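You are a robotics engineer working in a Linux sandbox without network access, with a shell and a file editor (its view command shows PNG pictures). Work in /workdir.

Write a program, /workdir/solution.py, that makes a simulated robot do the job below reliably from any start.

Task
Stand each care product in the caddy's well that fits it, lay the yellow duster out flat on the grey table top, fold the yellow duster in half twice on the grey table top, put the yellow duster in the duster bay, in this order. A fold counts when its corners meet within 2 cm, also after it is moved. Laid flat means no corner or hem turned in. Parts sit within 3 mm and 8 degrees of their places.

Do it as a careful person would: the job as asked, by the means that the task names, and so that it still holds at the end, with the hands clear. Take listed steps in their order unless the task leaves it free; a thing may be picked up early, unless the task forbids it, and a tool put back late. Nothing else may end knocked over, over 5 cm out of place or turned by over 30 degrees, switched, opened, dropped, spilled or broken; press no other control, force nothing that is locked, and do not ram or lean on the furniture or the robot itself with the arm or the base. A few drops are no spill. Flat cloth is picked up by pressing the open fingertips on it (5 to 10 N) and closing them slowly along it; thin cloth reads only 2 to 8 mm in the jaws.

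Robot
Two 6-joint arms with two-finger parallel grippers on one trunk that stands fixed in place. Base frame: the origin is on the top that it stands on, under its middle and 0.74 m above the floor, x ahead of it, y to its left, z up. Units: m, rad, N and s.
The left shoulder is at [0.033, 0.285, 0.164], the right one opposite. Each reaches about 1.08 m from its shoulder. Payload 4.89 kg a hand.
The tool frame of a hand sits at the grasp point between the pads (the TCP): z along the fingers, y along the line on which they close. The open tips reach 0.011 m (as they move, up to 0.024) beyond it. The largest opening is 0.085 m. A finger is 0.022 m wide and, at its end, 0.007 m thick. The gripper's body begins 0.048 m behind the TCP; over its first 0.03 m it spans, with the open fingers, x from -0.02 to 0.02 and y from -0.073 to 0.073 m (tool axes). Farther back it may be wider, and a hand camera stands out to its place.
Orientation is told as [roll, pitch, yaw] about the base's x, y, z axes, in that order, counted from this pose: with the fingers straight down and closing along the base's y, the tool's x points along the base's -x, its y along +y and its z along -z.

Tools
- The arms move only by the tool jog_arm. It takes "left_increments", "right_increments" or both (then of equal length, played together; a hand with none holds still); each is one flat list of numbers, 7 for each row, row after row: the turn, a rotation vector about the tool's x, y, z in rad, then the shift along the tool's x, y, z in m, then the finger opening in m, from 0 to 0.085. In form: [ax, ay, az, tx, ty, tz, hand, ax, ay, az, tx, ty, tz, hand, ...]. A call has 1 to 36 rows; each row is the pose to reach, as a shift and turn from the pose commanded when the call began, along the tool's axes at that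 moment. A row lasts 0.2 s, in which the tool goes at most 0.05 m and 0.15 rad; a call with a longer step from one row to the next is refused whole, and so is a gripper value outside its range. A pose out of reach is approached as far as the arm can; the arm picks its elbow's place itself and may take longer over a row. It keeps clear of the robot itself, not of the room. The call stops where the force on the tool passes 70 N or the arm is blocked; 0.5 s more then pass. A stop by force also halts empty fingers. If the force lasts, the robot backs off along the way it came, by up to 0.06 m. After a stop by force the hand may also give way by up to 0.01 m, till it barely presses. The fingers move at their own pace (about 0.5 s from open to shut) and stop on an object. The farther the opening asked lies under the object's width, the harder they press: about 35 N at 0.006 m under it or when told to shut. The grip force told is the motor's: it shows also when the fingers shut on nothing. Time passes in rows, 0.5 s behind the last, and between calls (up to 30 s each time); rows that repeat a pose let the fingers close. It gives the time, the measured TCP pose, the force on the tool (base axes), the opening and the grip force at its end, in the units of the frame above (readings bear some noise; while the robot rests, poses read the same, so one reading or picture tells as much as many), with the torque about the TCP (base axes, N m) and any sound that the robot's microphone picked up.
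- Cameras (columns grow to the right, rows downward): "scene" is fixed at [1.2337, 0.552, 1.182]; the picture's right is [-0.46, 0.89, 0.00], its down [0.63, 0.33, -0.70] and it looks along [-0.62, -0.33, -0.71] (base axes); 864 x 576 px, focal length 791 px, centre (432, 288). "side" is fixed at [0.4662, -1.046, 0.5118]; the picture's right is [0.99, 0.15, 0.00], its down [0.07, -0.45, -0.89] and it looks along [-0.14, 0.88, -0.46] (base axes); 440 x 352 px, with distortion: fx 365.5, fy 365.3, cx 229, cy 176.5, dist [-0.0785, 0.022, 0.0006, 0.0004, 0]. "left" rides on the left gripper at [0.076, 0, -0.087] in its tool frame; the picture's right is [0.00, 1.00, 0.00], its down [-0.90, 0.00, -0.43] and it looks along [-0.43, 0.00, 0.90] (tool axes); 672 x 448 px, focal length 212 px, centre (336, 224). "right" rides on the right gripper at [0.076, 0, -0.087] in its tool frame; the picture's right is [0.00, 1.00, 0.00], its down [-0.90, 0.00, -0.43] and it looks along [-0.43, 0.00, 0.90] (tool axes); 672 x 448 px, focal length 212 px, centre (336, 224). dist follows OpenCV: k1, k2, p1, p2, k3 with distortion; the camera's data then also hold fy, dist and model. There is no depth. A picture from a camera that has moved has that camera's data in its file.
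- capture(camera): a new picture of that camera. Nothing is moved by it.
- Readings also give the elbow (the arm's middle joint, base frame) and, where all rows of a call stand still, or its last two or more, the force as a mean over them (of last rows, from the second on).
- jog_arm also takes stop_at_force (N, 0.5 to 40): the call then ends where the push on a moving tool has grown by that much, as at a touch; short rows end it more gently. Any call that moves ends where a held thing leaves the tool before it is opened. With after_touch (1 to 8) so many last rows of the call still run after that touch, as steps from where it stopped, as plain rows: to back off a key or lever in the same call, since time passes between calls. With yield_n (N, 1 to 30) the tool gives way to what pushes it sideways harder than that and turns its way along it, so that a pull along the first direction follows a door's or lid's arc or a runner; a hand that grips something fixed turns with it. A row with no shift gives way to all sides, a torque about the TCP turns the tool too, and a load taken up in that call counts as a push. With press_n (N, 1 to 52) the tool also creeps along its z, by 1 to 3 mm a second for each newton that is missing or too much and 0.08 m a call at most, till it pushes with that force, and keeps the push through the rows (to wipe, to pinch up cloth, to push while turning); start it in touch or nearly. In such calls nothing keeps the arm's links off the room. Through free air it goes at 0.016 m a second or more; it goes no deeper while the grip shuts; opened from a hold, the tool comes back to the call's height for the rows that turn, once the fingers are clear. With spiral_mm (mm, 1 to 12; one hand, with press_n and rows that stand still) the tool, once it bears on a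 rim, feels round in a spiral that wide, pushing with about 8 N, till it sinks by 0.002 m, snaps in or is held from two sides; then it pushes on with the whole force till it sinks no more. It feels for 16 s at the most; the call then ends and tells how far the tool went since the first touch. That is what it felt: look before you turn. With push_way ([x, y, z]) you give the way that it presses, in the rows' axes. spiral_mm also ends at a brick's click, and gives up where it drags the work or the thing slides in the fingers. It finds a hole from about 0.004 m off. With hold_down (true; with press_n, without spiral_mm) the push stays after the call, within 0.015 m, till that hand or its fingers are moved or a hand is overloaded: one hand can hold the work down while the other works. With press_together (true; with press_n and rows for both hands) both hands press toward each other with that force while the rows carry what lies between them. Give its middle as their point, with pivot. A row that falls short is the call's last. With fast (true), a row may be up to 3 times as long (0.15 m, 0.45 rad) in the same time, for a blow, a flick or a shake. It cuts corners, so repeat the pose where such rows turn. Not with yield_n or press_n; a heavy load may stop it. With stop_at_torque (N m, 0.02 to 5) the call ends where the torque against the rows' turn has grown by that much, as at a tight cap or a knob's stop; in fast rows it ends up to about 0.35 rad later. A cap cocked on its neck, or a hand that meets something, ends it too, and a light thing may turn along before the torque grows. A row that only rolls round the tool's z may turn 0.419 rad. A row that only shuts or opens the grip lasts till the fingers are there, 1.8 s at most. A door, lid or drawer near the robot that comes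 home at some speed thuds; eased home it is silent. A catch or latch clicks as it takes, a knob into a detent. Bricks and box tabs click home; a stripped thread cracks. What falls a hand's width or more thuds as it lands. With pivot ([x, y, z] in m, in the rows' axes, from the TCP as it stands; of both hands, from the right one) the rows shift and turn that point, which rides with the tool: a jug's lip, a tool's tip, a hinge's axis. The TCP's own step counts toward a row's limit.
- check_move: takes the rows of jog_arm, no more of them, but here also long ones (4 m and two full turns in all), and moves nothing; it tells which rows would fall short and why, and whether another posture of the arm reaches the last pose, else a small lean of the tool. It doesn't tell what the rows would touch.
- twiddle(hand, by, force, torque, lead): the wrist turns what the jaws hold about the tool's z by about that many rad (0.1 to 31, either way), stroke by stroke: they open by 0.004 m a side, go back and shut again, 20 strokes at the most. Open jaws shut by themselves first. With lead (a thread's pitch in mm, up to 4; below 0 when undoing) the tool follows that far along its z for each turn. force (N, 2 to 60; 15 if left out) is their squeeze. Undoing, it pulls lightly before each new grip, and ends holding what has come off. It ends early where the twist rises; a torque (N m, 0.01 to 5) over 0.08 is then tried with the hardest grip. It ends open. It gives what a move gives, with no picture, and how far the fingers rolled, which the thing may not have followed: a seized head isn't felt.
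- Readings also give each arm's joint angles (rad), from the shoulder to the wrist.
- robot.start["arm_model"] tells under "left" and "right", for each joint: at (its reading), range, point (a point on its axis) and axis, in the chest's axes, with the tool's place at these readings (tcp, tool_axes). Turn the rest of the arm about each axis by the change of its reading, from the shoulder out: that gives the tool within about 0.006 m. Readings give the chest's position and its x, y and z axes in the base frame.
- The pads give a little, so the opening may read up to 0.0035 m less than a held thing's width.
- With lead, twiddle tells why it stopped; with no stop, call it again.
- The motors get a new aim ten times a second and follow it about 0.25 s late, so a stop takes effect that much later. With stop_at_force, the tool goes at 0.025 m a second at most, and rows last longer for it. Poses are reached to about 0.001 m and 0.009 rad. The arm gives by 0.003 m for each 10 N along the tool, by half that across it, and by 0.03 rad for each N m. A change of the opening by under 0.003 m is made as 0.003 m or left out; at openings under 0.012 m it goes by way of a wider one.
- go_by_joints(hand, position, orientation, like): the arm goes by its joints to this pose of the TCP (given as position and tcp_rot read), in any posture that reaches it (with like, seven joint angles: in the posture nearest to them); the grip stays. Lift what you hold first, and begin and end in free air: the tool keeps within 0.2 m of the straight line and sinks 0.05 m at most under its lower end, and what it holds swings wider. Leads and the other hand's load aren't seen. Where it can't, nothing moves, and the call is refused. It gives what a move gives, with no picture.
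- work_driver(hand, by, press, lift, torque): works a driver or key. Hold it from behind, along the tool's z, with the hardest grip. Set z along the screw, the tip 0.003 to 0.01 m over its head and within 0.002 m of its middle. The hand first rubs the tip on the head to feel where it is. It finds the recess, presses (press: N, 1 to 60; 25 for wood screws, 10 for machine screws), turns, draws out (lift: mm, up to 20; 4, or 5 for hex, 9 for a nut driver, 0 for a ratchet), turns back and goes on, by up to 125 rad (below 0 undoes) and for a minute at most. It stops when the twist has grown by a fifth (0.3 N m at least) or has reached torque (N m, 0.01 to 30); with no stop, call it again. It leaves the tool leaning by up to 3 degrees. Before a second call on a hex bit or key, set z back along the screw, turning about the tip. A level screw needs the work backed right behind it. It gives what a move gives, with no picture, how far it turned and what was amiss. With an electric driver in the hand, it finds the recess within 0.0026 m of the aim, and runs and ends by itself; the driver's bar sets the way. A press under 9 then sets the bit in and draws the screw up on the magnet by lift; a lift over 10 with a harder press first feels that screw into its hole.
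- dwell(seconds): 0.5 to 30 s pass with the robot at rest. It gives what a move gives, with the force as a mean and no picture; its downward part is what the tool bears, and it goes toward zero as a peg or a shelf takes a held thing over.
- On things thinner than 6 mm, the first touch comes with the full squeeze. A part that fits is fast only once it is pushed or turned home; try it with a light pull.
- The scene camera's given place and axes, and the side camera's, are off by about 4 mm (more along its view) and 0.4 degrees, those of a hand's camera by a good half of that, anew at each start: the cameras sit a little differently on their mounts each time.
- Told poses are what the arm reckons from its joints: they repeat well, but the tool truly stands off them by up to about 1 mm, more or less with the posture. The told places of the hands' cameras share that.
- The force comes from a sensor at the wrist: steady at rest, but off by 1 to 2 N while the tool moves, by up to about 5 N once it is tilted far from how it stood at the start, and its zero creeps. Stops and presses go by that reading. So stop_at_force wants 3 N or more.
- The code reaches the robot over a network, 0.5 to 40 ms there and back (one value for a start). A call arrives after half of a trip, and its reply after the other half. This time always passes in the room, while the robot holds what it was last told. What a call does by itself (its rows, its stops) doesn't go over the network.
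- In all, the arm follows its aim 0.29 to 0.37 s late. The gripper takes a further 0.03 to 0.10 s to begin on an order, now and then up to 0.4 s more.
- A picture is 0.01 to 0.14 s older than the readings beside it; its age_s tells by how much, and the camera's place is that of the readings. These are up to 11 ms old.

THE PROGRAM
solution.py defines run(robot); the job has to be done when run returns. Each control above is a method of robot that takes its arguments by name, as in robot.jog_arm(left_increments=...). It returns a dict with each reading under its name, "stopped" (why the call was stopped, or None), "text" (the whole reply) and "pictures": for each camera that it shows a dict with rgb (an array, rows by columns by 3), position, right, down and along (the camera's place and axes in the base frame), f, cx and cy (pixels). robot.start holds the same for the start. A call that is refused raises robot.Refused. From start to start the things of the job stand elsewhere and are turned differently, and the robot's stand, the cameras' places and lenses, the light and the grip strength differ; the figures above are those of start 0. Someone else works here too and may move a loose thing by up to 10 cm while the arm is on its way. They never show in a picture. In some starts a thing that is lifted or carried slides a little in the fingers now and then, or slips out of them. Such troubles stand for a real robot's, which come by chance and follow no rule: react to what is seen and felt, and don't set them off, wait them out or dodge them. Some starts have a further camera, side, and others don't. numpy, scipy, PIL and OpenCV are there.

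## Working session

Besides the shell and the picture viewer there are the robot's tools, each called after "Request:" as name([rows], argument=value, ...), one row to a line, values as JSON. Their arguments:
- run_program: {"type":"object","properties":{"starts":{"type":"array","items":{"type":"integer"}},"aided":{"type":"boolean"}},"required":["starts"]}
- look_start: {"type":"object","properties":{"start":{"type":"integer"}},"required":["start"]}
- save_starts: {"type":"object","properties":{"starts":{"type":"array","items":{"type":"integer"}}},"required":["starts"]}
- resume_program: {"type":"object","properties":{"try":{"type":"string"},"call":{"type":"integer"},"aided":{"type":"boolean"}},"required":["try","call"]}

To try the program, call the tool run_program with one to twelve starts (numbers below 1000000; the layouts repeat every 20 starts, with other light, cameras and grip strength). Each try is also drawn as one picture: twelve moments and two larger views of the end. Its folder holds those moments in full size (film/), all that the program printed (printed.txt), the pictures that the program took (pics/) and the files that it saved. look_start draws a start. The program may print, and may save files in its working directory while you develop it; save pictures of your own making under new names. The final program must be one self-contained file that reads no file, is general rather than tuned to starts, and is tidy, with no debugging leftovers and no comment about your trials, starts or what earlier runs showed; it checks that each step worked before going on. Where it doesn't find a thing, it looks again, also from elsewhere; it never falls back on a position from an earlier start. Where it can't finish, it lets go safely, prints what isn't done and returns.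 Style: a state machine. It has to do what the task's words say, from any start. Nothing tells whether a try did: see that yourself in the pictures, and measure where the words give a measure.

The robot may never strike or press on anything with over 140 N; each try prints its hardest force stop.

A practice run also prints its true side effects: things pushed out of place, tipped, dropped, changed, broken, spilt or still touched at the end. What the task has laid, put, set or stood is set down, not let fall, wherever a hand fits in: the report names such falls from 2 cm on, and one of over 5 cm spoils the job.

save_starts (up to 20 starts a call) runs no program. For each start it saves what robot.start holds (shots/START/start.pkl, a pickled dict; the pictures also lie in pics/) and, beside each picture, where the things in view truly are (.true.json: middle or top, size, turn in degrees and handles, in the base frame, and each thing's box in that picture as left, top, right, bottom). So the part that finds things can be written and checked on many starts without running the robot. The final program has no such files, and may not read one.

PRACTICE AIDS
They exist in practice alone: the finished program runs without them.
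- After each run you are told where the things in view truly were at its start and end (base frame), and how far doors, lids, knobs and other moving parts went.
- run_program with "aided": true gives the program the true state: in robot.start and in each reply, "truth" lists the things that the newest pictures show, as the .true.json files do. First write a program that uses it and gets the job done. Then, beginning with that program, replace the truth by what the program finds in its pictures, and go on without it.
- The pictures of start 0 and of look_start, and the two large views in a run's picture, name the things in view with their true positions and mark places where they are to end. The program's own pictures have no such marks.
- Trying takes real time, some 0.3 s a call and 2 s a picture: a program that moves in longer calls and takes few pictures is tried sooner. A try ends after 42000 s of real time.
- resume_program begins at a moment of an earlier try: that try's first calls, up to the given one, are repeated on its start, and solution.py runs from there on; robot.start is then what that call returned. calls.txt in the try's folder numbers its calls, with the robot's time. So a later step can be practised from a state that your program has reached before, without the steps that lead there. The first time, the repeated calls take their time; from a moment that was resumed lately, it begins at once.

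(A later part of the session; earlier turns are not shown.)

```bash
cd /workdir && cat src/42_fit.py src/43_products.py src/44_outline.py
```

```text
# ---------------------------------------------------------------- seeing rigid things

MOUNT_SPREAD = (0.004,) * 3 + (0.003,) * 3
POSTURE_SPREAD = (0.002,) * 3 + (0.0008,) * 3


def unhidden(picture, points, things):
    """Which of these points none of the things hides from the camera."""
    clear = picture.sees(picture.project(points))
    probes = points[:, None] + np.arange(0.003, 0.13, 0.004)[:, None] * unit(picture.place - points)[:, None]
    for thing, margin in things:
        clear &= thing.distance(probes).min(-1) > margin
    return clear


def nearest_edges(picture, thing, others, reach):
    """Wire points that show, with the normal there, the nearest edge's pixel and its weight."""
    wire = thing.wire
    index = np.flatnonzero(wire.shown((picture.place - thing.origin) @ thing.axes))
    points = thing.origin + wire.points[index] @ thing.axes.T
    clear = unhidden(picture, points, [(thing, -0.0006)] + [(other, 0.0015) for other in others])
    index, points = index[clear], points[clear]
    pixels = picture.project(points)
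    tangents = picture.project(points + wire.tangents[index] @ thing.axes.T) - pixels
    normals = unit(across(tangents))
    offsets = np.arange(-reach - 0.5, reach + 0.51, 0.5)
    x, y = (sampled(slope, pixels[:, None] + offsets[:, None] * normals[:, None]) for slope in picture.slopes)
    a, b = normals.T[:, :, None, None]
    strength = norm(a * x + b * y) - 0.7 * norm(a * y - b * x)
    before, middle, after = strength[:, :-2], strength[:, 1:-1], strength[:, 2:]
    peaks = np.where((middle >= before) & (middle > after), np.clip(middle - 0.015, 0, None), 0)
    clarity = peaks / (peaks + 0.06)
    pick = np.arange(len(index)), (clarity * np.exp(-0.5 * (offsets[1:-1] / reach) ** 2)).argmax(1)
    bend = np.minimum((before + after - 2 * middle)[pick], -1e-6)
    found = offsets[1:-1][pick[1]] + 0.25 * np.clip((before - after)[pick] / bend, -1, 1)
    length = np.minimum(norm(tangents) / 3, 1.0)
    return wire.points[index], normals, pixels + found[:, None] * normals, length, clarity[pick]


def fit(pictures, make, spreads, others=(), reaches=(5, 3, 2, 1.5)):
    """Fit make(change) to the edges in the pictures; gives the change and the share of edges met."""
    spreads = np.asarray(spreads, float)
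    change, met = np.zeros(len(spreads)), 0.0

    def misses(x):
        thing = make(x * spreads)
        return np.concatenate([dot(picture.project(thing.origin + points @ thing.axes.T) - pixels, normals)
                               for picture, (points, normals, pixels, _, _) in zip(pictures, edges)])

    for reach in reaches:
        thing = make(change * spreads)
        edges = [nearest_edges(picture, thing, others, reach) for picture in pictures]
        length, clarity = (np.concatenate([found[k] for found in edges]) for k in (3, 4))
        for _ in range(4):
            miss = misses(change)
            slopes = np.column_stack([(misses(change + 0.01 * step) - miss) / 0.01 for step in np.eye(len(change))])
            weighted = slopes.T * 2.0 * length * clarity / (1 + (3 * miss / reach) ** 2)
            change -= np.linalg.solve(weighted @ slopes + np.eye(len(change)), weighted @ miss + change)
        met = length @ (np.minimum(2.5 * clarity, 1) / (1 + (misses(change) / 0.8) ** 4)) / (length.sum() + 2.0)
    return change * spreads, met


def edge_likeness(picture, wire, origins, axes):
    """For many placings of a wire: the edge length met in the picture, that in view, and all of it."""
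    placing, index = np.nonzero(wire.shown(np.einsum("ni,nij->nj", picture.place - origins, axes)))
    points, tangents = (np.einsum("nij,nj->ni", axes[placing], part[index]) for part in (wire.points, wire.tangents))
    points += origins[placing]
    pixels = picture.project(points)
    x, y = (picture.project(points + tangents) - pixels).T
    length = np.clip(np.hypot(x, y), 1e-6, 50)
    grain, seen = sampled(picture.grain, pixels), picture.sees(pixels)
    agreement = (grain[:, 0] * (x * x - y * y) + grain[:, 1] * 2 * x * y) / length
    return np.array([np.bincount(placing, values, len(origins)) for values in (agreement * seen, length * seen, length)])


def likeness(pictures, measure, model, origins, axes):
    """The mean of a measure over the pictures, each counting by how much of the thing it shows."""
    scores = []
    for first in range(0, len(origins), 4000):
        part = slice(first, first + 4000)
        met, seen, full = np.stack([measure(picture, model, origins[part], axes[part]) for picture in pictures], 1)
        full = np.maximum(full, 1e-12)
        scores.append((met / full).sum(0) / ((seen / full).sum(0) + 0.3))
    return np.concatenate(scores)


def spread_out(xs, ys):
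    return at_height(np.stack(np.meshgrid(xs, ys), -1).reshape(-1, 2), 0.0)


def fit_caddy(pictures, caddy, others=(), reaches=(5, 3, 2, 1.5)):
    def make(change):
        return Caddy(caddy.origin + (*change[:2], 0), caddy.yaw + change[2])

    change, met = fit(pictures, make, (0.01, 0.01, 0.05), others, reaches)
    return make(change), met


def find_caddy(pictures, others=()):
    """Search the table for the caddy; gives it and the share of its edges that were met."""
    places = spread_out(np.arange(0.10, 0.44, 0.005), np.arange(0.08, 0.58, 0.005))
    wire = Caddy.wire
    sparse = Wire(wire.points[::4], wire.tangents[::4], wire.faces[:, ::4], wire.sharp[::4])
    for yaws in ((0.0,), np.arange(-0.5, 0.51, 0.04)):
        origins, turns = np.tile(places, (len(yaws), 1)), np.repeat(yaws, len(places))
        best = likeness(pictures, edge_likeness, sparse, origins, turned_axes(turns)).argmax()
        caddy, met = fit_caddy(pictures, Caddy(origins[best], turns[best]), others)
        if met > 0.5:
            break
    return caddy, met


def calibrate(pictures, caddy):
    """Find how a camera sits on its mount from pictures of the caddy, taken with different turns.

    Each picture may be a little off by itself, as the arm is in each posture.
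    """
    def make(change):
        for picture, own in zip(pictures, change[9:].reshape(-1, 6)):
            picture.remount(change[3:9] + own)
        return Caddy(caddy.origin + (*change[:2], 0), caddy.yaw + change[2])

    spreads = (0.01, 0.01, 0.05) + MOUNT_SPREAD + POSTURE_SPREAD * len(pictures)
    change, met = fit(pictures, make, spreads, reaches=(8, 6, 4, 3, 2, 1.5))
    return make(change), change[3:9], met


TABLE_SIZE = np.array([0.70, 1.20])


def find_table(pictures):
    """The table top's least and greatest (x, y), from the first long edges ahead and to the right."""
    xs, ys = np.arange(0.25, 0.76, 0.003), np.arange(-0.10, -0.86, -0.003)
    plane = spread_out(xs, ys).reshape(len(ys), len(xs), 3)
    edges = []
    for places, lines, along in ((xs, plane[ys > -0.42].swapaxes(0, 1), (0, 0.003, 0)),
                                 (ys, plane[:, xs < 0.48], (0.003, 0, 0))):
        met, seen = 0.0, 0.0
        for picture in pictures:
            pixels = picture.project(lines)
            heading, free = direction(2 * bearing(picture.project(lines + along) - pixels)), picture.sees(pixels)
            met, seen = met + (free * dot(sampled(picture.grain, pixels), heading)).sum(1), seen + free.sum(1)
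        straight = met / (seen + 10)
        edges.append(places[np.argmax(straight > 0.6 * straight.max())])
    front, right = edges
    return np.array([[front - TABLE_SIZE[0], right], [front, right + TABLE_SIZE[1]]])


def colour_likeness(picture, skin, origins, axes):
    """For many placings of a product: the area with the right colour, that in view, and all of it."""
    points, normals, colours = skin
    eyes = unit(np.einsum("ni,nij->nj", picture.place - origins, axes) - points.mean(0))
    areas = eyes @ normals.T
    placing, index = np.nonzero(areas > 0.3 * norm(normals))
    pixels = picture.project(origins[placing] + np.einsum("nij,nj->ni", axes[placing], points[index]))
    middle, spread = np.moveaxis(np.array(list(COLOURS.values()))[colours[index]], 1, 0)
    off = (sampled(picture.tints, pixels) - middle) / spread
    area, seen = areas[placing, index], picture.sees(pixels)
    return np.array([np.bincount(placing, values, len(origins))
                     for values in (area * seen * np.exp(-dot(off, off) / 4), area * seen, area)])


def product_likeness(pictures, product):
    """How well edges and colours speak for each of a product's placings, from 0 to 1."""
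    kind, origins = product.kind, np.reshape(product.origin, (-1, 3))
    axes = np.broadcast_to(product.axes, (len(origins), 3, 3))
    colour = likeness(pictures, colour_likeness, kind.skin, origins, axes)
    likely = np.argsort(-colour)[:6000]
    edges = np.zeros(len(origins))
    edges[likely] = likeness(pictures, edge_likeness, kind.wire, origins[likely], axes[likely])
    return np.sqrt(np.maximum(edges, 0) * colour)


def fit_product(pictures, product, others, slack=0.0):
    """Fit a standing or lying product; with slack it may rest higher and aslant, as on cloth."""
    half = product.kind.height / 2

    def make(change):
        yaw, tilt = product.yaw + change[3], product.tilt + change[4]
        return Product(product.kind, product.middle + change[:3] - half * turned_axes(yaw, tilt)[:, 2], yaw, tilt)

    turns = product.kind.square or not product.upright
    spreads = (0.005, 0.005, 0.0005 + 0.01 * slack, 0.2 if turns else 1e-6, 1e-6 + 0.2 * slack)
    change, met = fit(pictures, make, spreads, others)
    return make(change), met


def busy(pictures, points):
    """Which of these points have edges around them in most of the pictures that show them."""
    votes = 0
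    for picture in pictures:
        pixels = picture.project(points)
        edges = cv2.dilate(np.uint8(norm(picture.grain) > 0.25), np.ones((29, 29), np.uint8))
        votes = votes + picture.sees(pixels) * (sampled(edges, pixels) - 0.6)
    return votes > 0


def rated(pictures, product, others, slack=0.0):
    """The product fitted anew, and how sure the pictures make it."""
    product, met = fit_product(pictures, product, others, slack)
    return product_likeness(pictures, product)[0] * math.sqrt(met), product


def sightings(pictures, kind, places, tilt, others, slack=0.0):
    """The best few (likeness, product) for a kind that rests with this tilt on one of these places."""
    rise = kind.height / 2 * math.cos(tilt) + kind.radius * math.sin(tilt)
    heights = (rise,) if tilt else (0.2 * kind.height, kind.height)
    places = places[np.any([busy(pictures, places + height * UP) for height in heights], 0)] + rise * UP
    for other in others:
        places = places[other.distance(places) > 0.5 * kind.radius]
    if not len(places):
        return []
    yaws = np.arange(24) * math.pi / 12 if tilt else np.arange(4 if kind.square else 1) * math.pi / 8
    yaws, middles = np.repeat(yaws, len(places)), np.tile(places, (len(yaws), 1))
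    origins = middles - kind.height / 2 * turned_axes(yaws, tilt)[..., 2]
    scores, found = product_likeness(pictures, Product(kind, origins, yaws, tilt)), []
    while len(found) < 4 and scores.max() > 0.12:
        best = scores.argmax()
        found.append(rated(pictures, Product(kind, origins[best], yaws[best], tilt), others, slack))
        scores[(norm(middles - middles[best]) < 0.015) & (np.cos(yaws - yaws[best]) > 0)] = 0
    return found


def in_plain_view(picture, product, others):
    points = product.point(np.linspace(0.1, 1.0, 4)[:, None] * product.kind.height)
    pixels = picture.project(points)
    return (norm(product.middle - picture.place) < 0.45 and np.abs(pixels[:, 0] - picture.centre[0]).max() < 280
            and pixels[:, 1].min() > 12 and unhidden(picture, points, [(other, 0.004) for other in others]).all())


def fit_held(picture, product, others):
    """Fit a held product, whose yaw is the hand's: it may have slid and tilted between the pads."""
    kind, axes = product.kind, turned_axes(product.yaw)

    def shifted(start, change):
        tilt = start.tilt + change[3]
        pivot = start.point(kind.grip_height) + axes @ change[:3]
        return Product(kind, pivot - kind.grip_height * turned_axes(start.yaw, tilt)[:, 2], start.yaw, tilt)

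    found = []
    for out, down, tilt in [(0, 0, 0)] + list(itertools.product((0, -0.005, 0.005), (0.005, 0.011), (0, -0.1, 0.1))):
        start = shifted(product, np.array([out, 0, -down, tilt]))
        change, met = fit([picture], lambda change: shifted(start, change), (0.001, 0.001, 0.0015, 0.012), others, (3, 2, 1.5))
        found.append((met - 0.06 * bool(down) - 0.03 * bool(out) - 0.03 * bool(tilt), shifted(start, change)))
        if found[0][0] > 0.88:
            break
    return max(found, key=lambda pair: pair[0])


# ---------------------------------------------------------------- seeing the duster

SIDE = 0.32
MAP_CORNER, MAP_CELL, MAP_SHAPE = np.array([0.0, -0.66]), 0.0015, (440, 880)
MAP = MAP_CORNER + MAP_CELL * np.stack(np.indices(MAP_SHAPE), -1)


def disc(radius):
    size = 2 * round(radius / MAP_CELL) + 1
    return cv2.getStructuringElement(cv2.MORPH_ELLIPSE, (size, size))


@dataclass
class Corner:
    """A corner of an outline with its two edges, as directions and straight lengths."""
    place: np.ndarray
    edges: np.ndarray
    lengths: np.ndarray

    @property
    def angle(self):
        return math.acos(np.clip(self.edges[0] @ self.edges[1], -1, 1))

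    @property
    def inward(self):
        return unit(self.edges.sum(0))


class Outline:
    """The duster's outline on the table, counterclockwise in even steps."""
    STEP = 0.002

    def __init__(self, mask, unseen):
        contour = max(cv2.findContours(np.uint8(mask), cv2.RETR_EXTERNAL, cv2.CHAIN_APPROX_NONE)[0], key=len)
        cells = contour[:, 0, ::-1]
        line = ndimage.gaussian_filter1d(MAP_CORNER + MAP_CELL * cells, 1.0, axis=0, mode="wrap")
        line = np.vstack([line, line[:1]])
        way = np.concatenate([[0], np.cumsum(norm(np.diff(line, axis=0)))])
        steps = np.arange(0, way[-1], self.STEP)
        self.points = np.stack([np.interp(steps, way, line[:, k]) for k in range(2)], -1)
        if dot(across(self.points), np.roll(self.points, -1, 0)).sum() < 0:
            self.points = self.points[::-1]
        self.area = mask.sum() * MAP_CELL ** 2
        self.middle = MAP[mask].mean(0)
        self.cut = cv2.dilate(np.uint8(unseen), disc(0.004))[tuple(cells.T)].mean()
        self.corners = self.find_corners()

    def run(self, index, first, last):
        """The points from first to last (m) along the outline, counted from one of them."""
        steps = np.arange(round(abs(first) / self.STEP), round(abs(last) / self.STEP) + 1)
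        return self.points[(index + int(np.sign(last)) * steps) % len(self.points)]

    def edge(self, index, way):
        """The straight edge that leaves a point: a point on it, its direction and its length."""
        near = self.run(index, 0.008, way * 0.04)
        heading = unit(near[-4:].mean(0) - near[:4].mean(0))
        points = self.run(index, 0.0, way * 1.6 * SIDE)
        chords = unit(points[5:] - points[0])
        bulge = np.tril(np.abs(across(chords) @ (points[5:] - points[0]).T)).max(1)
        bent = np.flatnonzero(bulge > 0.004 + 0.035 * norm(points[5:] - points[0]))
        end = points[5:][bent[0] - 1 if len(bent) else -1]
        return near.mean(0), heading, norm(end - points[0])

    def find_corners(self):
        reach = round(0.016 / self.STEP)
        ahead, behind = (np.roll(self.points, k, 0) - self.points for k in (-reach, reach))
        bend = wrap(bearing(ahead) - bearing(-behind))
        peaks = (bend == ndimage.maximum_filter1d(bend, 2 * reach + 1, mode="wrap")) & (bend > 0.5)
        corners = []
        for index in np.flatnonzero(peaks):
            (a, u, m), (b, v, n) = self.edge(index, 1), self.edge(index, -1)
            place = self.points[index]
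            if abs(across(u) @ v) > 0.5:
                crossing = a + u * (across(b - a) @ v) / (across(u) @ v)
                place = crossing if norm(crossing - place) < 0.006 else place
            corners.append(Corner(place, np.array([u, v]), np.array([m, n])))
        return corners

    def distance(self, points):
        """How far points lie outside the outline."""
        contour = np.float32(self.points)
        return np.array([-cv2.pointPolygonTest(contour, (float(x), float(y)), True) for x, y in points])

    def inward(self, point):
        """The direction from a point of the outline into the cloth."""
        around = direction(np.arange(36) * math.pi / 18)
        return unit(around[self.distance(point + 0.04 * around) < 0].sum(0) + 0.01 * (self.middle - point))

    @cached_property
    def frame(self):
        """The corners, counterclockwise, between the four straight lines that follow the outline best."""
        corners = cv2.boxPoints(cv2.minAreaRect(np.float32(self.points))).astype(float)
        if across(corners[1] - corners[0]) @ (corners[2] - corners[1]) < 0:
            corners = corners[::-1]
        normals, offsets = [], []
        for a, b in zip(corners, np.roll(corners, -1, 0)):
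            along, inside = np.array([unit(b - a), across(unit(b - a))]) @ (self.points - (a + b) / 2).T
            near = (np.abs(along) < 0.4 * norm(b - a)) & (inside < 0.04)
            slope, offset = np.polyfit(along[near], inside[near], 1) if near.sum() > 20 else (0.0, 0.0)
            normals.append(across(unit(b - a)) - np.clip(slope, -0.3, 0.3) * unit(b - a))
            offsets.append(normals[-1] @ (a + b) / 2 + offset)
        return np.array([np.linalg.solve([normals[i - 1], normals[i]], [offsets[i - 1], offsets[i]]) for i in range(4)])

    @property
    def sides(self):
        return norm(np.roll(self.frame, -1, 0) - self.frame)

    @property
    def dent(self):
        """How far the cloth falls short of its frame, as it does at a turned-in corner."""
        return self.distance(np.linspace(self.frame, np.roll(self.frame, -1, 0), 20).reshape(-1, 2)).max()


class TableMap:
    """Finds the duster from above, and remembers the yellow paint marks that it must ignore."""

    def __init__(self):
        self.marks = np.zeros(MAP_SHAPE, bool)

    @staticmethod
    def yellow(picture, caddy, points):
        """Which of these points look like the duster, and which are in view."""
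        over_caddy = caddy.footprint(points) < 0.015
        pixels = picture.project(at_height(points, np.where(over_caddy, BAY_FLOOR + 0.004, 0.002)))
        colour = sampled(picture.colour, pixels)
        seen = picture.sees(pixels) & (norm(points - caddy.to_base((-0.02, 0, 0))[:2]) > 0.07)
        return seen & (yellowness(colour) > np.where(over_caddy, 0.38, 0.29)) & (colour[..., 0] > 0.3), seen

    def outline(self, picture, caddy):
        yellow, seen = self.yellow(picture, caddy, MAP)
        yellow = cv2.morphologyEx(np.uint8(yellow), cv2.MORPH_OPEN, disc(0.0015)) > 0
        labels, count = ndimage.label(yellow & ~self.marks)
        sizes = np.bincount(labels.ravel())[1:]
        if not count or sizes.max() * MAP_CELL ** 2 < 0.008:
            return None
        cloth = ndimage.binary_fill_holes(labels == 1 + sizes.argmax())
        apart = seen & (cv2.dilate(np.uint8(cloth), disc(0.02)) == 0) & (caddy.footprint(MAP) > 0.015)
        self.marks[apart] = cv2.dilate(np.uint8(yellow & apart), disc(0.003))[apart] > 0
        cloth |= yellow & self.marks & (cv2.morphologyEx(np.uint8(cloth), cv2.MORPH_CLOSE, disc(0.12)) > 0)
        return Outline(cloth, ~seen)
```

```bash
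cd /workdir && cat src/50_plan.py src/55_pinch.py src/60_scene.py
```

```text
# ---------------------------------------------------------------- planning looks and grips

CAMERA = np.array([0.076, 0.0, -0.087])
STANDING_LEANS = (0.0, -0.2, 0.26, -0.35, 0.45, 0.7, 0.95)
FALLEN_LEANS = (-0.65, 0.95, -0.5, 1.1, -0.8, 0.8, 1.25, -0.3, 0.5, 0.0)
PAD_INSET, PICK_PLAY, PLACE_PLAY = 0.010, 0.028, 0.010


def view_poses(hands, hand, target, distance, things):
    """The poses from which a hand's camera looks down on a point from this far, the plainest first."""
    yaws, pitches = (grid.ravel() for grid in np.meshgrid(np.arange(12) * math.pi / 6, (0, -0.3, 0.3, -0.55, 0.55)))
    poses = make_pose([0, 0, 0], yaws, pitches)
    poses[:, :3] = target - tool_axes(poses) @ (CAMERA + distance * unit([-0.15, 0, 1]))
    poses = hands.arm[hand].unwound(poses)
    clear = hands.gap(hand, poses, OPEN, things, hands.parked[OTHER[hand]]) > 0.015
    poses = poses[clear & hands.reachable(hand, poses)]
    return poses[np.argsort(np.abs(poses[:, 4]) + 0.1 * np.abs(poses[:, 3]))]


def grip_pose(product, yaw, lean):
    """The pose that has the pads on a product at its grip height, the hand leaning from its axis."""
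    kind = product.kind
    pitch = lean + product.tilt * np.cos(yaw - product.yaw)
    pose = make_pose(product.point(kind.grip_height), yaw, pitch)
    tip_above_table = pose[..., 2] - PAD_INSET * np.cos(pitch) - 0.011 * np.abs(np.sin(pitch))
    pose[..., 2] += np.maximum(0.002 - tip_above_table, 0)
    pose[..., :3] -= (tip_length(kind.width) - PAD_INSET) * tool_axes(pose)[..., 2]
    return pose


def hover_rise(product):
    kind = product.kind
    return 0.035 + (kind.height - kind.grip_height if product.upright else kind.radius + 0.02)


@dataclass
class Grip:
    """How a product sits in a hand: its foot in the tool frame, and the hand's lean from its axis."""
    kind: Kind
    foot: np.ndarray
    lean: float

    @classmethod
    def of(cls, product, pose):
        foot = (product.origin - pose[:3]) @ tool_axes(pose)
        return cls(product.kind, foot, pose[4] - product.tilt * math.cos(pose[3] - product.yaw))

    def product(self, pose):
        return Product(self.kind, pose[:3] + tool_axes(pose) @ self.foot, pose[3], pose[4] - self.lean)

    def pose(self, foot, yaw):
        """The hand's pose that has the product upright on this point."""
        pose = make_pose(foot, yaw, self.lean)
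        pose[..., :3] -= tool_axes(pose) @ self.foot
        return pose

    @property
    def balls(self):
        axis = -np.array([-math.sin(self.lean), 0, math.cos(self.lean)])
        radius = self.kind.radius * (1.3 if self.kind.square else 1.0)
        return strung([(self.foot + 0.5 * radius * axis, self.foot + (self.kind.height - 0.5 * radius) * axis, 8, radius)])


@dataclass
class Transfer:
    cost: float
    hand: str
    product: Product
    goal: Product
    lean: float
    pick: np.ndarray
    place: np.ndarray


def best_hold(hands, hand, product, lean, play, things):
    """The best (cost, pose) for reaching down to a product, or None."""
    kind = product.kind
    count = 2 if not product.upright else 4 if kind.square else 24
    poses = hands.arm[hand].unwound(grip_pose(product, product.yaw + np.arange(count) * 2 * math.pi / count, lean))
    poses = poses[np.abs(poses[:, 4]) < 1.3]
    if not len(poses):
        return None
    column = np.array([moved(poses, (0, 0, rise)) for rise in (0.0, 0.02, 0.04, 0.065, 0.095, 0.125)])
    gaps = hands.gap(hand, column, min(OPEN, kind.width + play), things, hands.parked[OTHER[hand]]).min(0)
    costs = np.maximum(0.014 - gaps, 0) * 150 + 0.15 * np.abs(poses[:, 3]) + 2.0 * np.abs(poses[:, 4])
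    costs[(gaps < 0.002) | ~hands.reachable(hand, column).all(0)] = np.inf
    best = np.argmin(costs)
    return (costs[best], poses[best]) if np.isfinite(costs[best]) else None


def plan_transfer(hands, product, goals, things):
    """The best Transfer of a product to the first of these goals that it can be brought to, or None."""
    picks = {}
    for goal in goals:
        plans = []
        for lean, hand in itertools.product(STANDING_LEANS if product.upright else FALLEN_LEANS, HANDS):
            if product.upright and plans and min(plan.cost for plan in plans) < 4.0 * abs(lean):
                break
            if (lean, hand) not in picks:
                picks[lean, hand] = (best_hold(hands, hand, product, lean, PICK_PLAY, things)
                                     or best_hold(hands, hand, product, lean, PLACE_PLAY, things))
            pick = picks[lean, hand]
            place = pick and best_hold(hands, hand, goal, lean, PLACE_PLAY, things)
            if place:
                change = 0.0 if norm(hands.aim[OTHER[hand]] - hands.parked[OTHER[hand]]) < 0.05 else 0.4
                plans.append(Transfer(pick[0] + place[0] + change, hand, product, goal, lean, pick[1], place[1]))
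        if plans:
            return min(plans, key=lambda plan: plan.cost)
    return None


def roomy_opening(hands, hand, pose, kind, things):
    """As wide an opening for reaching round a product as its neighbours allow."""
    column = np.array([moved(pose, (0, 0, rise)) for rise in (0.0, 0.02, 0.04)])
    for play in np.linspace(PICK_PLAY, PLACE_PLAY, 4):
        opening = min(OPEN, kind.width + play)
        if hands.gap(hand, column, opening, things, hands.parked[OTHER[hand]]).min() > 0.002:
            break
    return opening


# ---------------------------------------------------------------- planning how to carry cloth

PINCH_FORCE, HOVER, TIP = 7.0, 0.07, tip_length(0.0)
SWEEP, FLAP, INSET = 0.05, 0.005, 0.017
SKIM, LANDED = 0.11, 0.004


@dataclass
class Pinch:
    """Two fingers sweep cloth up along the line `inward` and meet at `place`.

    At a hem the inner finger stands still, elsewhere both move. The hand leans to the
    left of that line by `lean`. The way lists the fingertips' stations as (x, y, z, turn, bow):
    the turn counts from the pinch, and the bow tilts the hand away from the cloth.
    """
    place: np.ndarray
    inward: np.ndarray
    opening: float = SWEEP
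    at_hem: bool = True
    lean: float = 0.0
    way: np.ndarray = None

    @classmethod
    def of_hem(cls, point, inward, opening=SWEEP):
        return cls(point + (opening + FLAP) * inward, inward, opening)

    def poses(self, arm, flipped):
        """The hand's poses: above the cloth, on it, closed, and along the way."""
        first = self.place - self.at_hem * self.inward * self.opening / 2
        stations = np.vstack([[*first, HOVER, 0, 0], [*first, 0, 0, 0], [*self.place, 0, 0, 0], self.way])
        side = 1 if flipped else -1
        turns = bearing(self.inward) + side * math.pi / 2 + stations[:, 3]
        poses = make_pose(stations[:, :3], turns, side * self.lean, -side * stations[:, 4])
        poses[:, 2] += 0.011 * abs(math.sin(self.lean)) + 0.007 * np.abs(np.sin(stations[:, 4]))
        poses[:, :3] -= TIP * tool_axes(poses)[..., 2]
        poses[:, 3] += arm.unwound(poses[0])[3] - poses[0, 3]
        return poses


def turned(v, angle):
    return v * math.cos(angle) + across(v) * math.sin(angle)


def middle_of(pinches):
    return np.mean([pinch.place for pinch in pinches], 0)


def with_way(pinches, stations, stretch=0.0):
    """The pinches, led as one rigid pair whose middle passes these stations."""
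    led = []
    for pinch in pinches:
        offset = pinch.place - middle_of(pinches)
        offset = offset + unit(offset) * stretch / 2
        way = [[*(turned(offset, turn) + (x, y)), z, turn, bow] for x, y, z, turn, bow in stations]
        led.append(replace(pinch, way=np.array(way)))
    return led


def laying_way(pinches, turn, heading, end, length, run, bow=0.0):
    """Stations that lift cloth of this length clear, let its lower hem skim the table, and lay it out."""
    middle, start, top = middle_of(pinches), end - run * heading, length + 0.04
    return [[*middle, min(0.09, length - 0.03), 0, 0],
            [*(middle + start) / 2, max(0.5 * top + 0.09, min(top, 0.2)), turn / 2, 0],
            [*start, top, turn, 0],
            [*start + 0.01 * heading, length + 0.015, turn, 0],
            [*start + SKIM * heading, length - 0.025, turn, 0],
            [*end, LANDED, turn, bow]]


def trailing_way(pinch, heading, end, height, floor):
    """Stations that draw cloth along a curve, so low that most of it lies on what it passes over."""
    reach = norm(end - pinch.place)
    guides = np.array([pinch.place, pinch.place - 0.3 * reach * pinch.inward, end - 0.8 * reach * heading, end])
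    share = np.linspace(0, 1, 13)[:, None]
    curve = sum(math.comb(3, k) * share ** k * (1 - share) ** (3 - k) * guide for k, guide in enumerate(guides))
    turns = np.unwrap(bearing(np.vstack([-pinch.inward, curve[2:] - curve[:-2], heading])))
    heights = np.minimum(height, floor + LANDED + 0.8 * norm(curve - end))
    heights[:3] = 0.02, 0.04, height
    return np.column_stack([curve, heights, turns - turns[0], np.zeros(len(curve))])


def plan_pinches(hands, pinches, things):
    """The (cost, {hand: (pinch, poses)}) that carries out these pinches best, or None."""
    options = {}
    for hand, index, flipped in itertools.product(HANDS, range(len(pinches)), (False, True)):
        poses = pinches[index].poses(hands.arm[hand], flipped)
        passed = np.linspace(poses[:-1], poses[1:], 3, axis=1)[:, 1:]
        body = hands.arm[hand].body(passed, pinches[index].opening)
        balls = whole(body)
        gap = np.minimum(own_gap(body) - OWN_MARGIN, room_gap(balls, things)).min()
        if gap > 0 and hands.reachable(hand, poses).all():
            cost = 0.2 * np.abs(poses[:, 3]).mean() + norm(poses[:, :2] - hands.arm[hand].foot[:2]).mean()
            options[hand, index, flipped] = (cost, gap, balls, poses)
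    plans = []
    for keys in itertools.combinations(options, len(pinches)):
        if len({key[0] for key in keys}) == len({key[1] for key in keys}) == len(pinches):
            costs, gaps, balls, poses = zip(*(options[key] for key in keys))
            idle = OTHER[keys[0][0]]
            other = balls[1] if len(keys) > 1 else whole(hands.body(idle, hands.parked[idle]))
            gap = min(*gaps, ball_gap(balls[0], other).min() - ARMS_MARGIN)
            if gap > 0:
                plan = {key[0]: (pinches[key[1]], way) for key, way in zip(keys, poses)}
                plans.append((sum(costs) + 100 * max(0.015 - gap, 0), plan))
    return min(plans, key=lambda plan: plan[0], default=None)


def best_plan(hands, options, things):
    """The best plan for one of these (cost, pinches), or None."""
    best_cost, best = np.inf, None
    for cost, pinches in sorted(options, key=lambda option: option[0]):
        if cost + 0.45 * len(pinches) + 0.5 > best_cost:
            break
        plan = plan_pinches(hands, pinches, things)
        if plan and cost + plan[0] < best_cost:
            best_cost, best = cost + plan[0], plan[1]
    return best


class Workspace:
    """The free part of the table beside the caddy, and the ways to lay the duster there."""

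    def __init__(self, table, caddy):
        self.caddy, self.front = caddy, table[1, 0]
        self.left = min(caddy.to_base((x, -BLOCK_HALF[1], 0))[1] for x in (-0.06, 0.27))
        self.middle = np.array([self.front - 0.225, min(0.0, self.left - 0.22)])

    def hangs(self, pinch):
        """Ways to lift the duster by one point and lay it out lengthwise."""
        heading = np.array([0.0, -1.0])
        turn = np.clip(wrap(bearing(heading) - bearing(-pinch.inward)), -1.6, 1.6)
        for x, y, share in itertools.product((0.0, 0.04), (0.0, 0.05), (1.0, 0.5, 0.0)):
            end = np.array([self.middle[0] + 0.02 + x, max(self.left - 0.61 - y, -0.46)])
            way = laying_way([pinch], share * turn, heading, end, 0.40, 0.50)
            yield 5 * (x + y) + 1 - share, with_way([pinch], way)

    def spreads(self, pinches, bodies, length):
        """Ways to lift the duster by two points and lay it out; it lies towards one of `bodies` from them."""
        for y, run, sign, body in itertools.product((0, -0.04, 0.03, -0.09, -0.14), (0.36, 0.33, 0.29), (-1, 1), bodies):
            heading = np.array([sign, 0.0])
            turn = wrap(bearing(heading) - bearing(-body))
            if abs(turn) < 2.1:
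                end = self.middle + (0, y) + (length - SIDE / 2) * heading
                way = laying_way(pinches, turn, heading, end, length, run)
                yield 8 * abs(y) + 15 * (0.36 - run) + 0.5 * abs(turn), with_way(pinches, way, 0.003)

    def folds(self, ends, headings, bow):
        """Ways to lift the duster by both ends of its middle line and lay it down double."""
        line = unit(ends[1] - ends[0])
        length = SIDE / 2 - SWEEP / 2
        leans = (0.0, 0.2) if norm(ends[1] - ends[0]) > 0.25 else (0.25, 0.35, 0.45, 0.6)
        shifts = ((0, 0), (0, -0.05), (0.04, 0), (0, -0.1), (0.04, -0.05), (-0.03, 0), (0, 0.04), (0.07, -0.1))
        for lean, sign, heading, shift in itertools.product(leans, (-1, 1), np.array(headings, float), shifts):
            inward, inset = sign * across(line), INSET + (0.008 if lean else 0.0)
            pinches = [Pinch(end + way * inset * line, inward, at_hem=False, lean=way * sign * lean)
                       for end, way in zip(ends, (1, -1))]
            turn = wrap(bearing(heading) - bearing(-inward))
            end = self.middle + shift + (length - SIDE / 4) * heading
            end[1] = min(end[1], self.left - 0.06 + 0.24 * min(heading[1], 0))
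            if abs(turn) < 2.1:
                way = laying_way(pinches, turn, heading, end, length, 0.24, bow)
                yield 8 * norm(np.array(shift)) + 2 * lean + 0.5 * abs(turn), with_way(pinches, way, 0.002)

    def stows(self, point, inward):
        """Ways to draw the folded duster into the bay by the middle of an edge."""
        pinch = Pinch.of_hem(point, inward, 0.04)
        heading = self.caddy.axes[:2, 1]
        end = self.caddy.to_base((*BAY_MIDDLE, 0))[:2] + (SIDE / 4 - pinch.opening - FLAP + 0.006) * heading
        yield 0.0, with_way([pinch], trailing_way(pinch, heading, end, WALL_TOP + 0.025, BAY_FLOOR + 0.003))


# ---------------------------------------------------------------- what is known of the table

SURE, DOUBTFUL = 0.32, 0.22
CALM = 0.25


class Scene:
    """Takes the pictures and keeps track of table, caddy and products."""

    def __init__(self, hands):
        self.hands = hands
        self.mounts = {hand: np.zeros(6) for hand in HANDS}
        self.recent = deque(maxlen=8)
        self.table = self.caddy = None
        self.loose, self.last_seen = {}, {}
        self.seated, self.given_up = [], []

    def products(self, without=None):
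        seats = [self.caddy.seat(kind) for kind in self.seated]
        return [product for product in seats + list(self.loose.values()) if product.kind != without]

    def things(self, without=None):
        return [self.caddy] + self.products(without) if self.caddy else []

    @property
    def missing(self):
        return [kind for kind in KINDS if kind not in (*self.loose, *self.seated, *self.given_up)]

    def note(self, product):
        kind = product.kind
        self.forget(kind)
        self.last_seen[kind] = product.middle
        if product.upright and norm(product.origin - self.caddy.seat(kind).origin) < 0.0045:
            self.seated.append(kind)
        else:
            self.loose[kind] = product

    def forget(self, kind):
        self.loose.pop(kind, None)
        self.seated = [other for other in self.seated if other != kind]

    def see(self, hand):
        """A picture from a hand's camera, once the arm has come to rest."""
        hands = self.hands
        time.sleep(CALM)
        shot = hands.call("capture", camera=hand)["pictures"][hand]
        arms = [hands.arm[arm].body(hands.pose(arm), np.clip(hands.width(arm), 0, OPEN)) for arm in HANDS]
        self.recent.append(Picture(shot, joined(*map(whole, arms)), self.mounts[hand]))
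        return self.recent[-1]

    def look_at(self, target, distance, choice=0):
        """Look down on a point with whichever hand can; choice picks another side to look from."""
        hands, things = self.hands, self.things()
        for hand in sorted(HANDS, key=lambda hand: abs(target[1] - 0.08 - hands.arm[hand].foot[1])):
            poses = view_poses(hands, hand, target, distance, things)
            if choice:
                poses = poses[np.abs(poses[:, 4]) > 0.1]
            if len(poses):
                hands.arrange({hand: poses[3 * choice % len(poses)]}, things)
                return self.see(hand)
        raise Trouble("no pose to look from")

    def calibrate(self, hand):
        """Look at the caddy from several sides, which tells how the hand's camera is mounted."""
        hands, things = self.hands, self.things()
        poses = view_poses(hands, hand, self.caddy.to_base(BLOCK_TOP * UP), 0.19, things)
        pictures = []
        while len(poses) and len(pictures) < 3:
            pose, poses = poses[0], poses[np.abs(wrap(poses[:, 3] - poses[0, 3])) > 1.2]
            poses = poses[np.argsort(np.abs(poses[:, 4]) + 0.2 * np.abs(poses[:, 3] - pose[3]))]
            try:
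                hands.arrange({hand: pose}, things, lowest=0.09)
            except Trouble:
                continue
            pictures.append(self.see(hand))
        if len(pictures) > 1:
            caddy, mount, met = calibrate(pictures, self.caddy)
            if met > 0.65:
                self.caddy, self.mounts[hand] = caddy, mount

    def refit_caddy(self, picture, held=()):
        """Fit the caddy to a picture, and search for it if it has been moved; tells whether it showed."""
        caddy, met = fit_caddy([picture], self.caddy, self.products() + list(held))
        if met < 0.55:
            caddy, met = find_caddy([picture], held)
            caddy, met = fit_caddy([picture], caddy, [*map(caddy.seat, self.seated), *held])
        if met >= 0.55:
            self.caddy = caddy
        return met >= 0.55

    def places(self, pictures):
        """Points of the table and the caddy that a product could rest on, as far as they are in view."""
        places = spread_out(*(np.arange(low + 0.01, high, 0.005) for low, high in self.table.T))
        places = places[np.any([picture.sees(picture.project(places)) & (norm(places - picture.place) < 0.6)
                                for picture in pictures], 0)]
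        on_block = self.caddy.distance(at_height(places, 0.02)) < 0
        places[:, 2] = np.where(on_block, BLOCK_TOP, np.where(self.caddy.footprint(places) < 0, BAY_FLOOR, 0))
        return places

    def find(self, pictures, tilt=0.0, rise=0.0, slack=0.0):
        """Look in these pictures for the missing products, resting with this tilt."""
        places, found = self.places(pictures) + rise * UP, []
        wells = np.array([self.caddy.seat(kind).origin for kind in KINDS])
        for kind in self.missing:
            others = self.products()
            found += sightings(pictures, kind, np.vstack([places, wells]), tilt, others, slack)
        for score, product in sorted(found, key=lambda pair: -pair[0]):
            vacant = all(other.distance(product.middle) > 0.004 for other in self.products())
            if score > SURE + 0.04 * slack and vacant and product.kind in self.missing:
                self.note(product)

    def review(self, picture):
        """Check the products that a picture shows plainly, and forget those that are no longer there."""
        for product in self.products():
            others = self.products(product.kind)
            if product.upright and in_plain_view(picture, product, others):
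                score, fitted = rated([picture], product, others)
                if score < DOUBTFUL:
                    self.forget(product.kind)
                elif product.kind in self.loose and norm(fitted.origin - product.origin) > 0.005:
                    self.note(fitted)

    def bare(self, spot, radius):
        """Whether the newest picture of a spot on the table shows no cloth there."""
        points = spot + at_height(radius * np.array([0.5, 1.0])[:, None, None] * direction(np.arange(12) * math.pi / 6), 0.0)
        for picture in reversed(self.recent):
            pixels = picture.project(points)
            if picture.sees(pixels).all():
                return (yellowness(sampled(picture.colour, pixels)) < 0.25).all()
        return False

    def free_spots(self, product):
        """Places on the table to stand a product for a while, the handiest first."""
        spots = spread_out(np.arange(0.24, self.table[1, 0] - 0.08, 0.04), np.arange(-0.42, 0.2, 0.04))
        room = room_gap((spots[:, None] + 0.02 * UP, np.array([product.kind.radius])), self.things(product.kind))
        costs = (norm(spots[:, :2] - (0.36, -0.12)) + 0.5 * norm(spots[:, :2] - product.middle[:2])
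                 + 5 * np.maximum(0.08 - room, 0))
        if product.upright and product.origin[2] < 0.003:
            costs[norm(spots - product.origin) < 0.06] = np.inf
        order = [i for i in np.argsort(costs) if room[i] > 0.03 and np.isfinite(costs[i])]
        bare = (spots[i] for i in order if self.bare(spots[i], product.kind.radius + 0.015))
        return [Product(product.kind, spot) for spot in itertools.islice(bare, 8)]
```

```bash
cd /workdir && cat src/70_stock.py
```

```text
# ---------------------------------------------------------------- the steps for the products

CADDY_VIEWS = make_pose([[0.48, 0.33, 0.30], [0.42, 0.45, 0.40], [0.42, 0.20, 0.40]], 0.0, 0.15)
TABLE_VIEWS = np.array([[0.52, -0.28, 0.26, 0.0, 0.1, 0], [0.36, -0.28, 0.26, 0.0, 0.45, 0], [0.42, -0.10, 0.26, 0.3, 0.3, 0]])
SEARCH_POINTS = ((0.42, -0.15), (0.22, -0.15), (0.42, -0.42), (0.24, -0.40), (0.42, 0.15), (0.2, 0.12),
                 (0.42, 0.42), (0.24, 0.45), (0.08, -0.14), (0.08, 0.16))
SQUEEZE, LIFT = 0.005, 0.08
WELL_DEPTH = BLOCK_TOP - WELL_FLOOR


class ProductSteps:
    """The states that bring the products into their wells."""

    def __init__(self, hands, scene):
        self.hands, self.scene = hands, scene
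        self.transfer = self.grip = None
        self.tries = Counter()

    def survey(self):
        hands, scene = self.hands, self.scene
        hands.parked["right"] = PARKING["right"][-1]
        for view in CADDY_VIEWS:
            hands.arrange({"left": view, "right": TABLE_VIEWS[0]}, [], lowest=0.16)
            caddy, met = find_caddy([scene.see("left")])
            if met > 0.45:
                break
        else:
            raise Trouble("the caddy was not found")
        scene.caddy, pictures = caddy, [scene.see("right")]
        scene.calibrate("left")
        for view in TABLE_VIEWS[1:]:
            hands.arrange({"right": view}, scene.things())
            pictures.append(scene.see("right"))
        scene.calibrate("right")
        for picture in pictures:
            picture.remount(scene.mounts["right"])
        scene.table = find_table(pictures)
        scene.find(pictures)
        return State.SEARCH

    def search(self):
        """Look for the missing products: first where they were last seen, then all over the table."""
        scene, pictures = self.scene, []
        last = [scene.last_seen[kind][:2] for kind in scene.missing if kind in scene.last_seen][:1]
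        for index, point in enumerate(3 * last + list(SEARCH_POINTS)):
            if not scene.missing:
                break
            try:
                pictures.append(scene.look_at(at_height(point, 0.0), 0.33, index if index < 3 * len(last) else 0))
            except Trouble:
                continue
            if norm(np.subtract(point, scene.caddy.origin[:2])) < 0.2:
                scene.refit_caddy(pictures[-1])
            scene.review(pictures[-1])
            scene.find(pictures[-2:])
            scene.find(pictures[-2:], math.pi / 2)
            if last and index == 2:
                for tilt, rise in ((math.pi / 2, 0.012), (1.15, 0), (0.75, 0), (0.35, 0), (math.pi / 2, 0.028)):
                    scene.find(pictures, tilt, rise, slack=1.0)
        scene.given_up += scene.missing
        return State.CHOOSE

    def choose(self):
        """Plan the next transfer: into a well if that is possible, else to a free spot."""
        hands, scene = self.hands, self.scene
        if scene.missing:
            return State.SEARCH
        hands.choose_parking(scene.things())
        waiting = [scene.loose[kind] for kind in KINDS if kind in scene.loose and self.tries[kind] < 10]
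        waiting.sort(key=lambda product: product.upright)
        if not waiting:
            return State.CHECK_WELLS
        for product in waiting:
            kind, things = product.kind, scene.things(product.kind)
            seat = scene.caddy.seat(kind)
            self.transfer = None
            if product.upright and self.leaves_room(seat, waiting):
                self.transfer = plan_transfer(hands, product, [seat], things)
            if not self.transfer and self.tries[kind, "moved"] < 3:
                self.transfer = plan_transfer(hands, product, scene.free_spots(product), things)
            if self.transfer:
                self.tries[kind] += 1
                return State.PICK
        if hands.out_of_reach:
            hands.out_of_reach.clear()
            return State.CHOOSE
        return State.CHECK_WELLS

    def leaves_room(self, seat, waiting):
        """Whether the lower products can still be put in their wells once this one is in."""
        caddy = self.scene.caddy
        things = [caddy, seat, *map(caddy.seat, self.scene.seated)]
        lower = [caddy.seat(other.kind) for other in waiting if KINDS.index(other.kind) < KINDS.index(seat.kind)]
        return all(any(best_hold(self.hands, "left", other, lean, PLACE_PLAY, things) for lean in STANDING_LEANS[:3])
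                   for other in lower)

    def locate(self, product, pictures):
        """Fit the product to be picked to the newest pictures; None if it is not there."""
        scene = self.scene
        score, fitted = rated(pictures, product, scene.products(product.kind), slack=float(not product.upright))
        if score < DOUBTFUL + 0.03:
            scene.forget(product.kind)
            return None
        scene.note(fitted)
        return fitted

    def pick(self):
        hands, scene, transfer = self.hands, self.scene, self.transfer
        hand, product, kind = transfer.hand, transfer.product, transfer.product.kind
        opening = roomy_opening(hands, hand, transfer.pick, kind, scene.things(kind))
        hover = moved(transfer.pick, (0, 0, hover_rise(product)))
        hands.arrange({hand: hover}, scene.things(), {hand: opening})

        earlier = [] if product.upright else list(scene.recent)[-2:]
        picture = scene.see(hand)
        scene.review(picture)
        fitted = self.locate(product, earlier + [picture])
        if scene.missing:
            scene.find([picture])
            return State.CHOOSE
        pose = self.regripped(hand, fitted, transfer.pick)
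        column = np.linspace(pose, hover, 4)
        if norm(fitted.middle - product.middle) > 0.008 or hands.gap(hand, column, opening, scene.things(kind)).min() < -0.002:
            return State.CHOOSE

        if hands.move({hand: [moved(pose, z=hover[2] - 0.02), pose]}, stop_at_force=6):
            if hands.pose(hand)[2] > pose[2] + 0.004:
                scene.forget(kind)
                raise Trouble(f"the hand met something on its way to the {kind.name}")
        fitted = self.locate(fitted, [scene.see(hand)] + ([] if product.upright else [picture]))
        if not fitted:
            raise Trouble(f"the {kind.name} is not between the fingers")
        error = self.regripped(hand, fitted, pose) - hands.pose(hand)
        if product.upright and (norm(error[:2]) > 0.002 or abs(error[3]) > 0.04):
            hands.go({hand: hands.aim[hand] + error * (1, 1, 0, 1, 0, 0)})

        hands.grip({hand: kind.width - SQUEEZE})
        self.grip = Grip.of(fitted, hands.pose(hand))
        self.grip.foot[1] = 0.0
        scene.forget(kind)
        hands.load[hand] = self.grip.balls
        if not self.holding():
            raise Trouble(f"the {kind.name} was not gripped")
        return State.CARRY

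    def regripped(self, hand, product, pose):
        """The planned grip, moved to where the product turned out to be."""
        yaw = pose[3]
        if product.kind.square or not product.upright:
            yaw += wrap(product.yaw - yaw, math.pi / 2 if product.upright else math.pi)
        return grip_pose(product, yaw, self.transfer.lean)

    def holding(self):
        return self.grip is not None and -0.0045 < self.hands.width(self.transfer.hand) - self.grip.kind.width < 0.004

    def go_holding(self, path):
        self.hands.go({self.transfer.hand: path})
        if not self.holding():
            raise Trouble(f"the {self.grip.kind.name} has slipped")

    def carry(self):
        hands, scene, transfer = self.hands, self.scene, self.transfer
        hand, goal = transfer.hand, transfer.goal
        for_well = goal.origin[2] > 0
        lifted = moved(hands.aim[hand], (0, 0, LIFT + (0.0 if transfer.product.upright else 0.04)))
        over = self.grip.pose(at_height(goal.origin, 0.125 if for_well else LIFT), transfer.place[3])
        if self.grip.product(hands.aim[hand]).origin[2] < 0.07:
            self.go_holding(lifted)
        way = hands.route(hand, over, scene.things(), lowest=min(hands.aim[hand][2], over[2]))
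        if way is None:
            hands.out_of_reach.append((hand, over))
            raise Trouble(f"no clear way for the {goal.kind.name}")
        self.go_holding(way)
        return State.INSERT if for_well else State.SET_DOWN

    def measure_grip(self):
        """See how the product sits in the fingers now; gives the picture and the product."""
        hand = self.transfer.hand
        picture, pose = self.scene.see(hand), self.hands.pose(hand)
        met, product = fit_held(picture, self.grip.product(pose), self.scene.products())
        if met > 0.5:
            self.grip = Grip.of(product, pose)
        return picture, self.grip.product(pose)

    def aim_at(self, foot, yaw):
        """The aim that brings the held product upright onto this point, as the hand now reads."""
        hand = self.transfer.hand
        return self.hands.aim[hand] + self.grip.pose(foot, yaw) - self.hands.pose(hand)

    def insert(self):
        hands, scene, transfer = self.hands, self.scene, self.transfer
        hand, kind, yaw = transfer.hand, self.grip.kind, transfer.place[3]
        picture, held = self.measure_grip()
        scene.refit_caddy(picture, [held])
        if norm(scene.caddy.seat(kind).origin - transfer.goal.origin) > 0.006:
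            return self.redirect([scene.caddy.seat(kind)])
        for attempt in range(3):
            self.go_holding(self.aim_at(at_height(scene.caddy.seat(kind).origin, BLOCK_TOP + 0.028), yaw))
            picture, held = self.measure_grip()
            if not scene.refit_caddy(picture, [held]):
                raise Trouble("the wells do not show")
            if kind.square:
                yaw += wrap(scene.caddy.yaw - yaw, math.pi / 2)
            home = self.aim_at(scene.caddy.seat(kind).origin, yaw)
            if self.lower_into_well(home):
                return self.let_go()
        raise Trouble(f"the {kind.name} does not go into its well")

    def lower_into_well(self, home):
        """Lower the product until it bears on something, feel for the well if that is the rim."""
        hands, hand = self.hands, self.transfer.hand
        down = (-UP @ tool_axes(home)).tolist()

        def height():
            if not self.holding():
                raise Trouble(f"the {self.grip.kind.name} has slipped")
            return hands.pose(hand)[2] - home[2]

        self.go_holding(moved(home, (0, 0, WELL_DEPTH + 0.014)))
        hands.move({hand: moved(home, (0, 0, -0.008))}, stop_at_force=8)
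        if height() > 0.013:
            hands.play({hand: [hands.aim[hand]] * 2}, press_n=8, spiral_mm=3, push_way=down)
        if 0.005 < height() < 0.017:
            hands.play({hand: [hands.aim[hand]] * 5}, press_n=14, push_way=down)
        return height() < 0.013

    def set_down(self):
        hands, hand, goal = self.hands, self.transfer.hand, self.transfer.goal
        self.tries[goal.kind, "moved"] += 1
        self.measure_grip()
        home = self.aim_at(goal.origin, self.transfer.place[3])
        self.go_holding(moved(home, (0, 0, 0.02)))
        hands.move({hand: moved(home, (0, 0, -0.012))}, stop_at_force=5)
        return self.let_go()

    def let_go(self):
        """Open the hand, draw it up, and see that the product stands where it was put."""
        hands, scene, hand, kind = self.hands, self.scene, self.transfer.hand, self.grip.kind
        product = self.grip.product(hands.pose(hand))
        in_well = scene.caddy.footprint(product.origin) < 0
        hands.grip({hand: min(OPEN, kind.width + PLACE_PLAY)})
        self.grip = hands.load[hand] = None
        scene.note(scene.caddy.seat(kind) if in_well else Product(kind, at_height(product.origin, 0.0), product.yaw))
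        hands.go({hand: moved(hands.aim[hand], (0, 0, 0.11))})
        picture = scene.see(hand)
        if in_well:
            scene.refit_caddy(picture)
        scene.review(picture)
        return State.CHOOSE

    def redirect(self, goals):
        """Give the held product another goal, the first of these that can be reached."""
        for goal in goals:
            place = best_hold(self.hands, self.transfer.hand, goal, self.grip.lean, PLACE_PLAY, self.scene.things())
            if place:
                self.transfer = replace(self.transfer, goal=goal, place=place[1])
                return State.CARRY
        raise Trouble(f"no place for the {self.grip.kind.name}")

    def recover(self):
        """After trouble: stand a product that is still held on the table, or look for one that fell."""
        hands, scene = self.hands, self.scene
        if self.holding():
            return self.redirect(scene.free_spots(self.grip.product(hands.pose(self.transfer.hand))))
        if self.grip:
            scene.last_seen[self.grip.kind] = hands.pose(self.transfer.hand)[:3]
            self.release_crooked(self.transfer.hand)
        self.grip, hands.load = None, dict.fromkeys(HANDS)
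        hands.rise(0.17)
        scene.recent = deque(list(scene.recent)[-4:], maxlen=8)
        return State.CHOOSE if scene.table is not None else State.SURVEY

    def release_crooked(self, hand):
        """Set down and let go what sits in the fingers in some unplanned way."""
        hands = self.hands
        if hands.width(hand) > hands.opening[hand] + 0.002 and hands.reading[f"{hand}_gripper_force"] > 5:
            hands.move({hand: moved(hands.aim[hand], z=0.01)}, stop_at_force=5)
            hands.grip({hand: min(OPEN, hands.width(hand) + 0.02)})

    def check_wells(self):
        """Look at the caddy aslant and see that each product stands in its well."""
        scene = self.scene
        self.tries["check"] += 1
        picture = scene.look_at(scene.caddy.to_base(0.05 * UP), 0.27, self.tries["check"])
        scene.refit_caddy(picture)
        scene.review(picture)
        return State.SEARCH if scene.missing and self.tries["check"] < 4 else State.INSPECT
```

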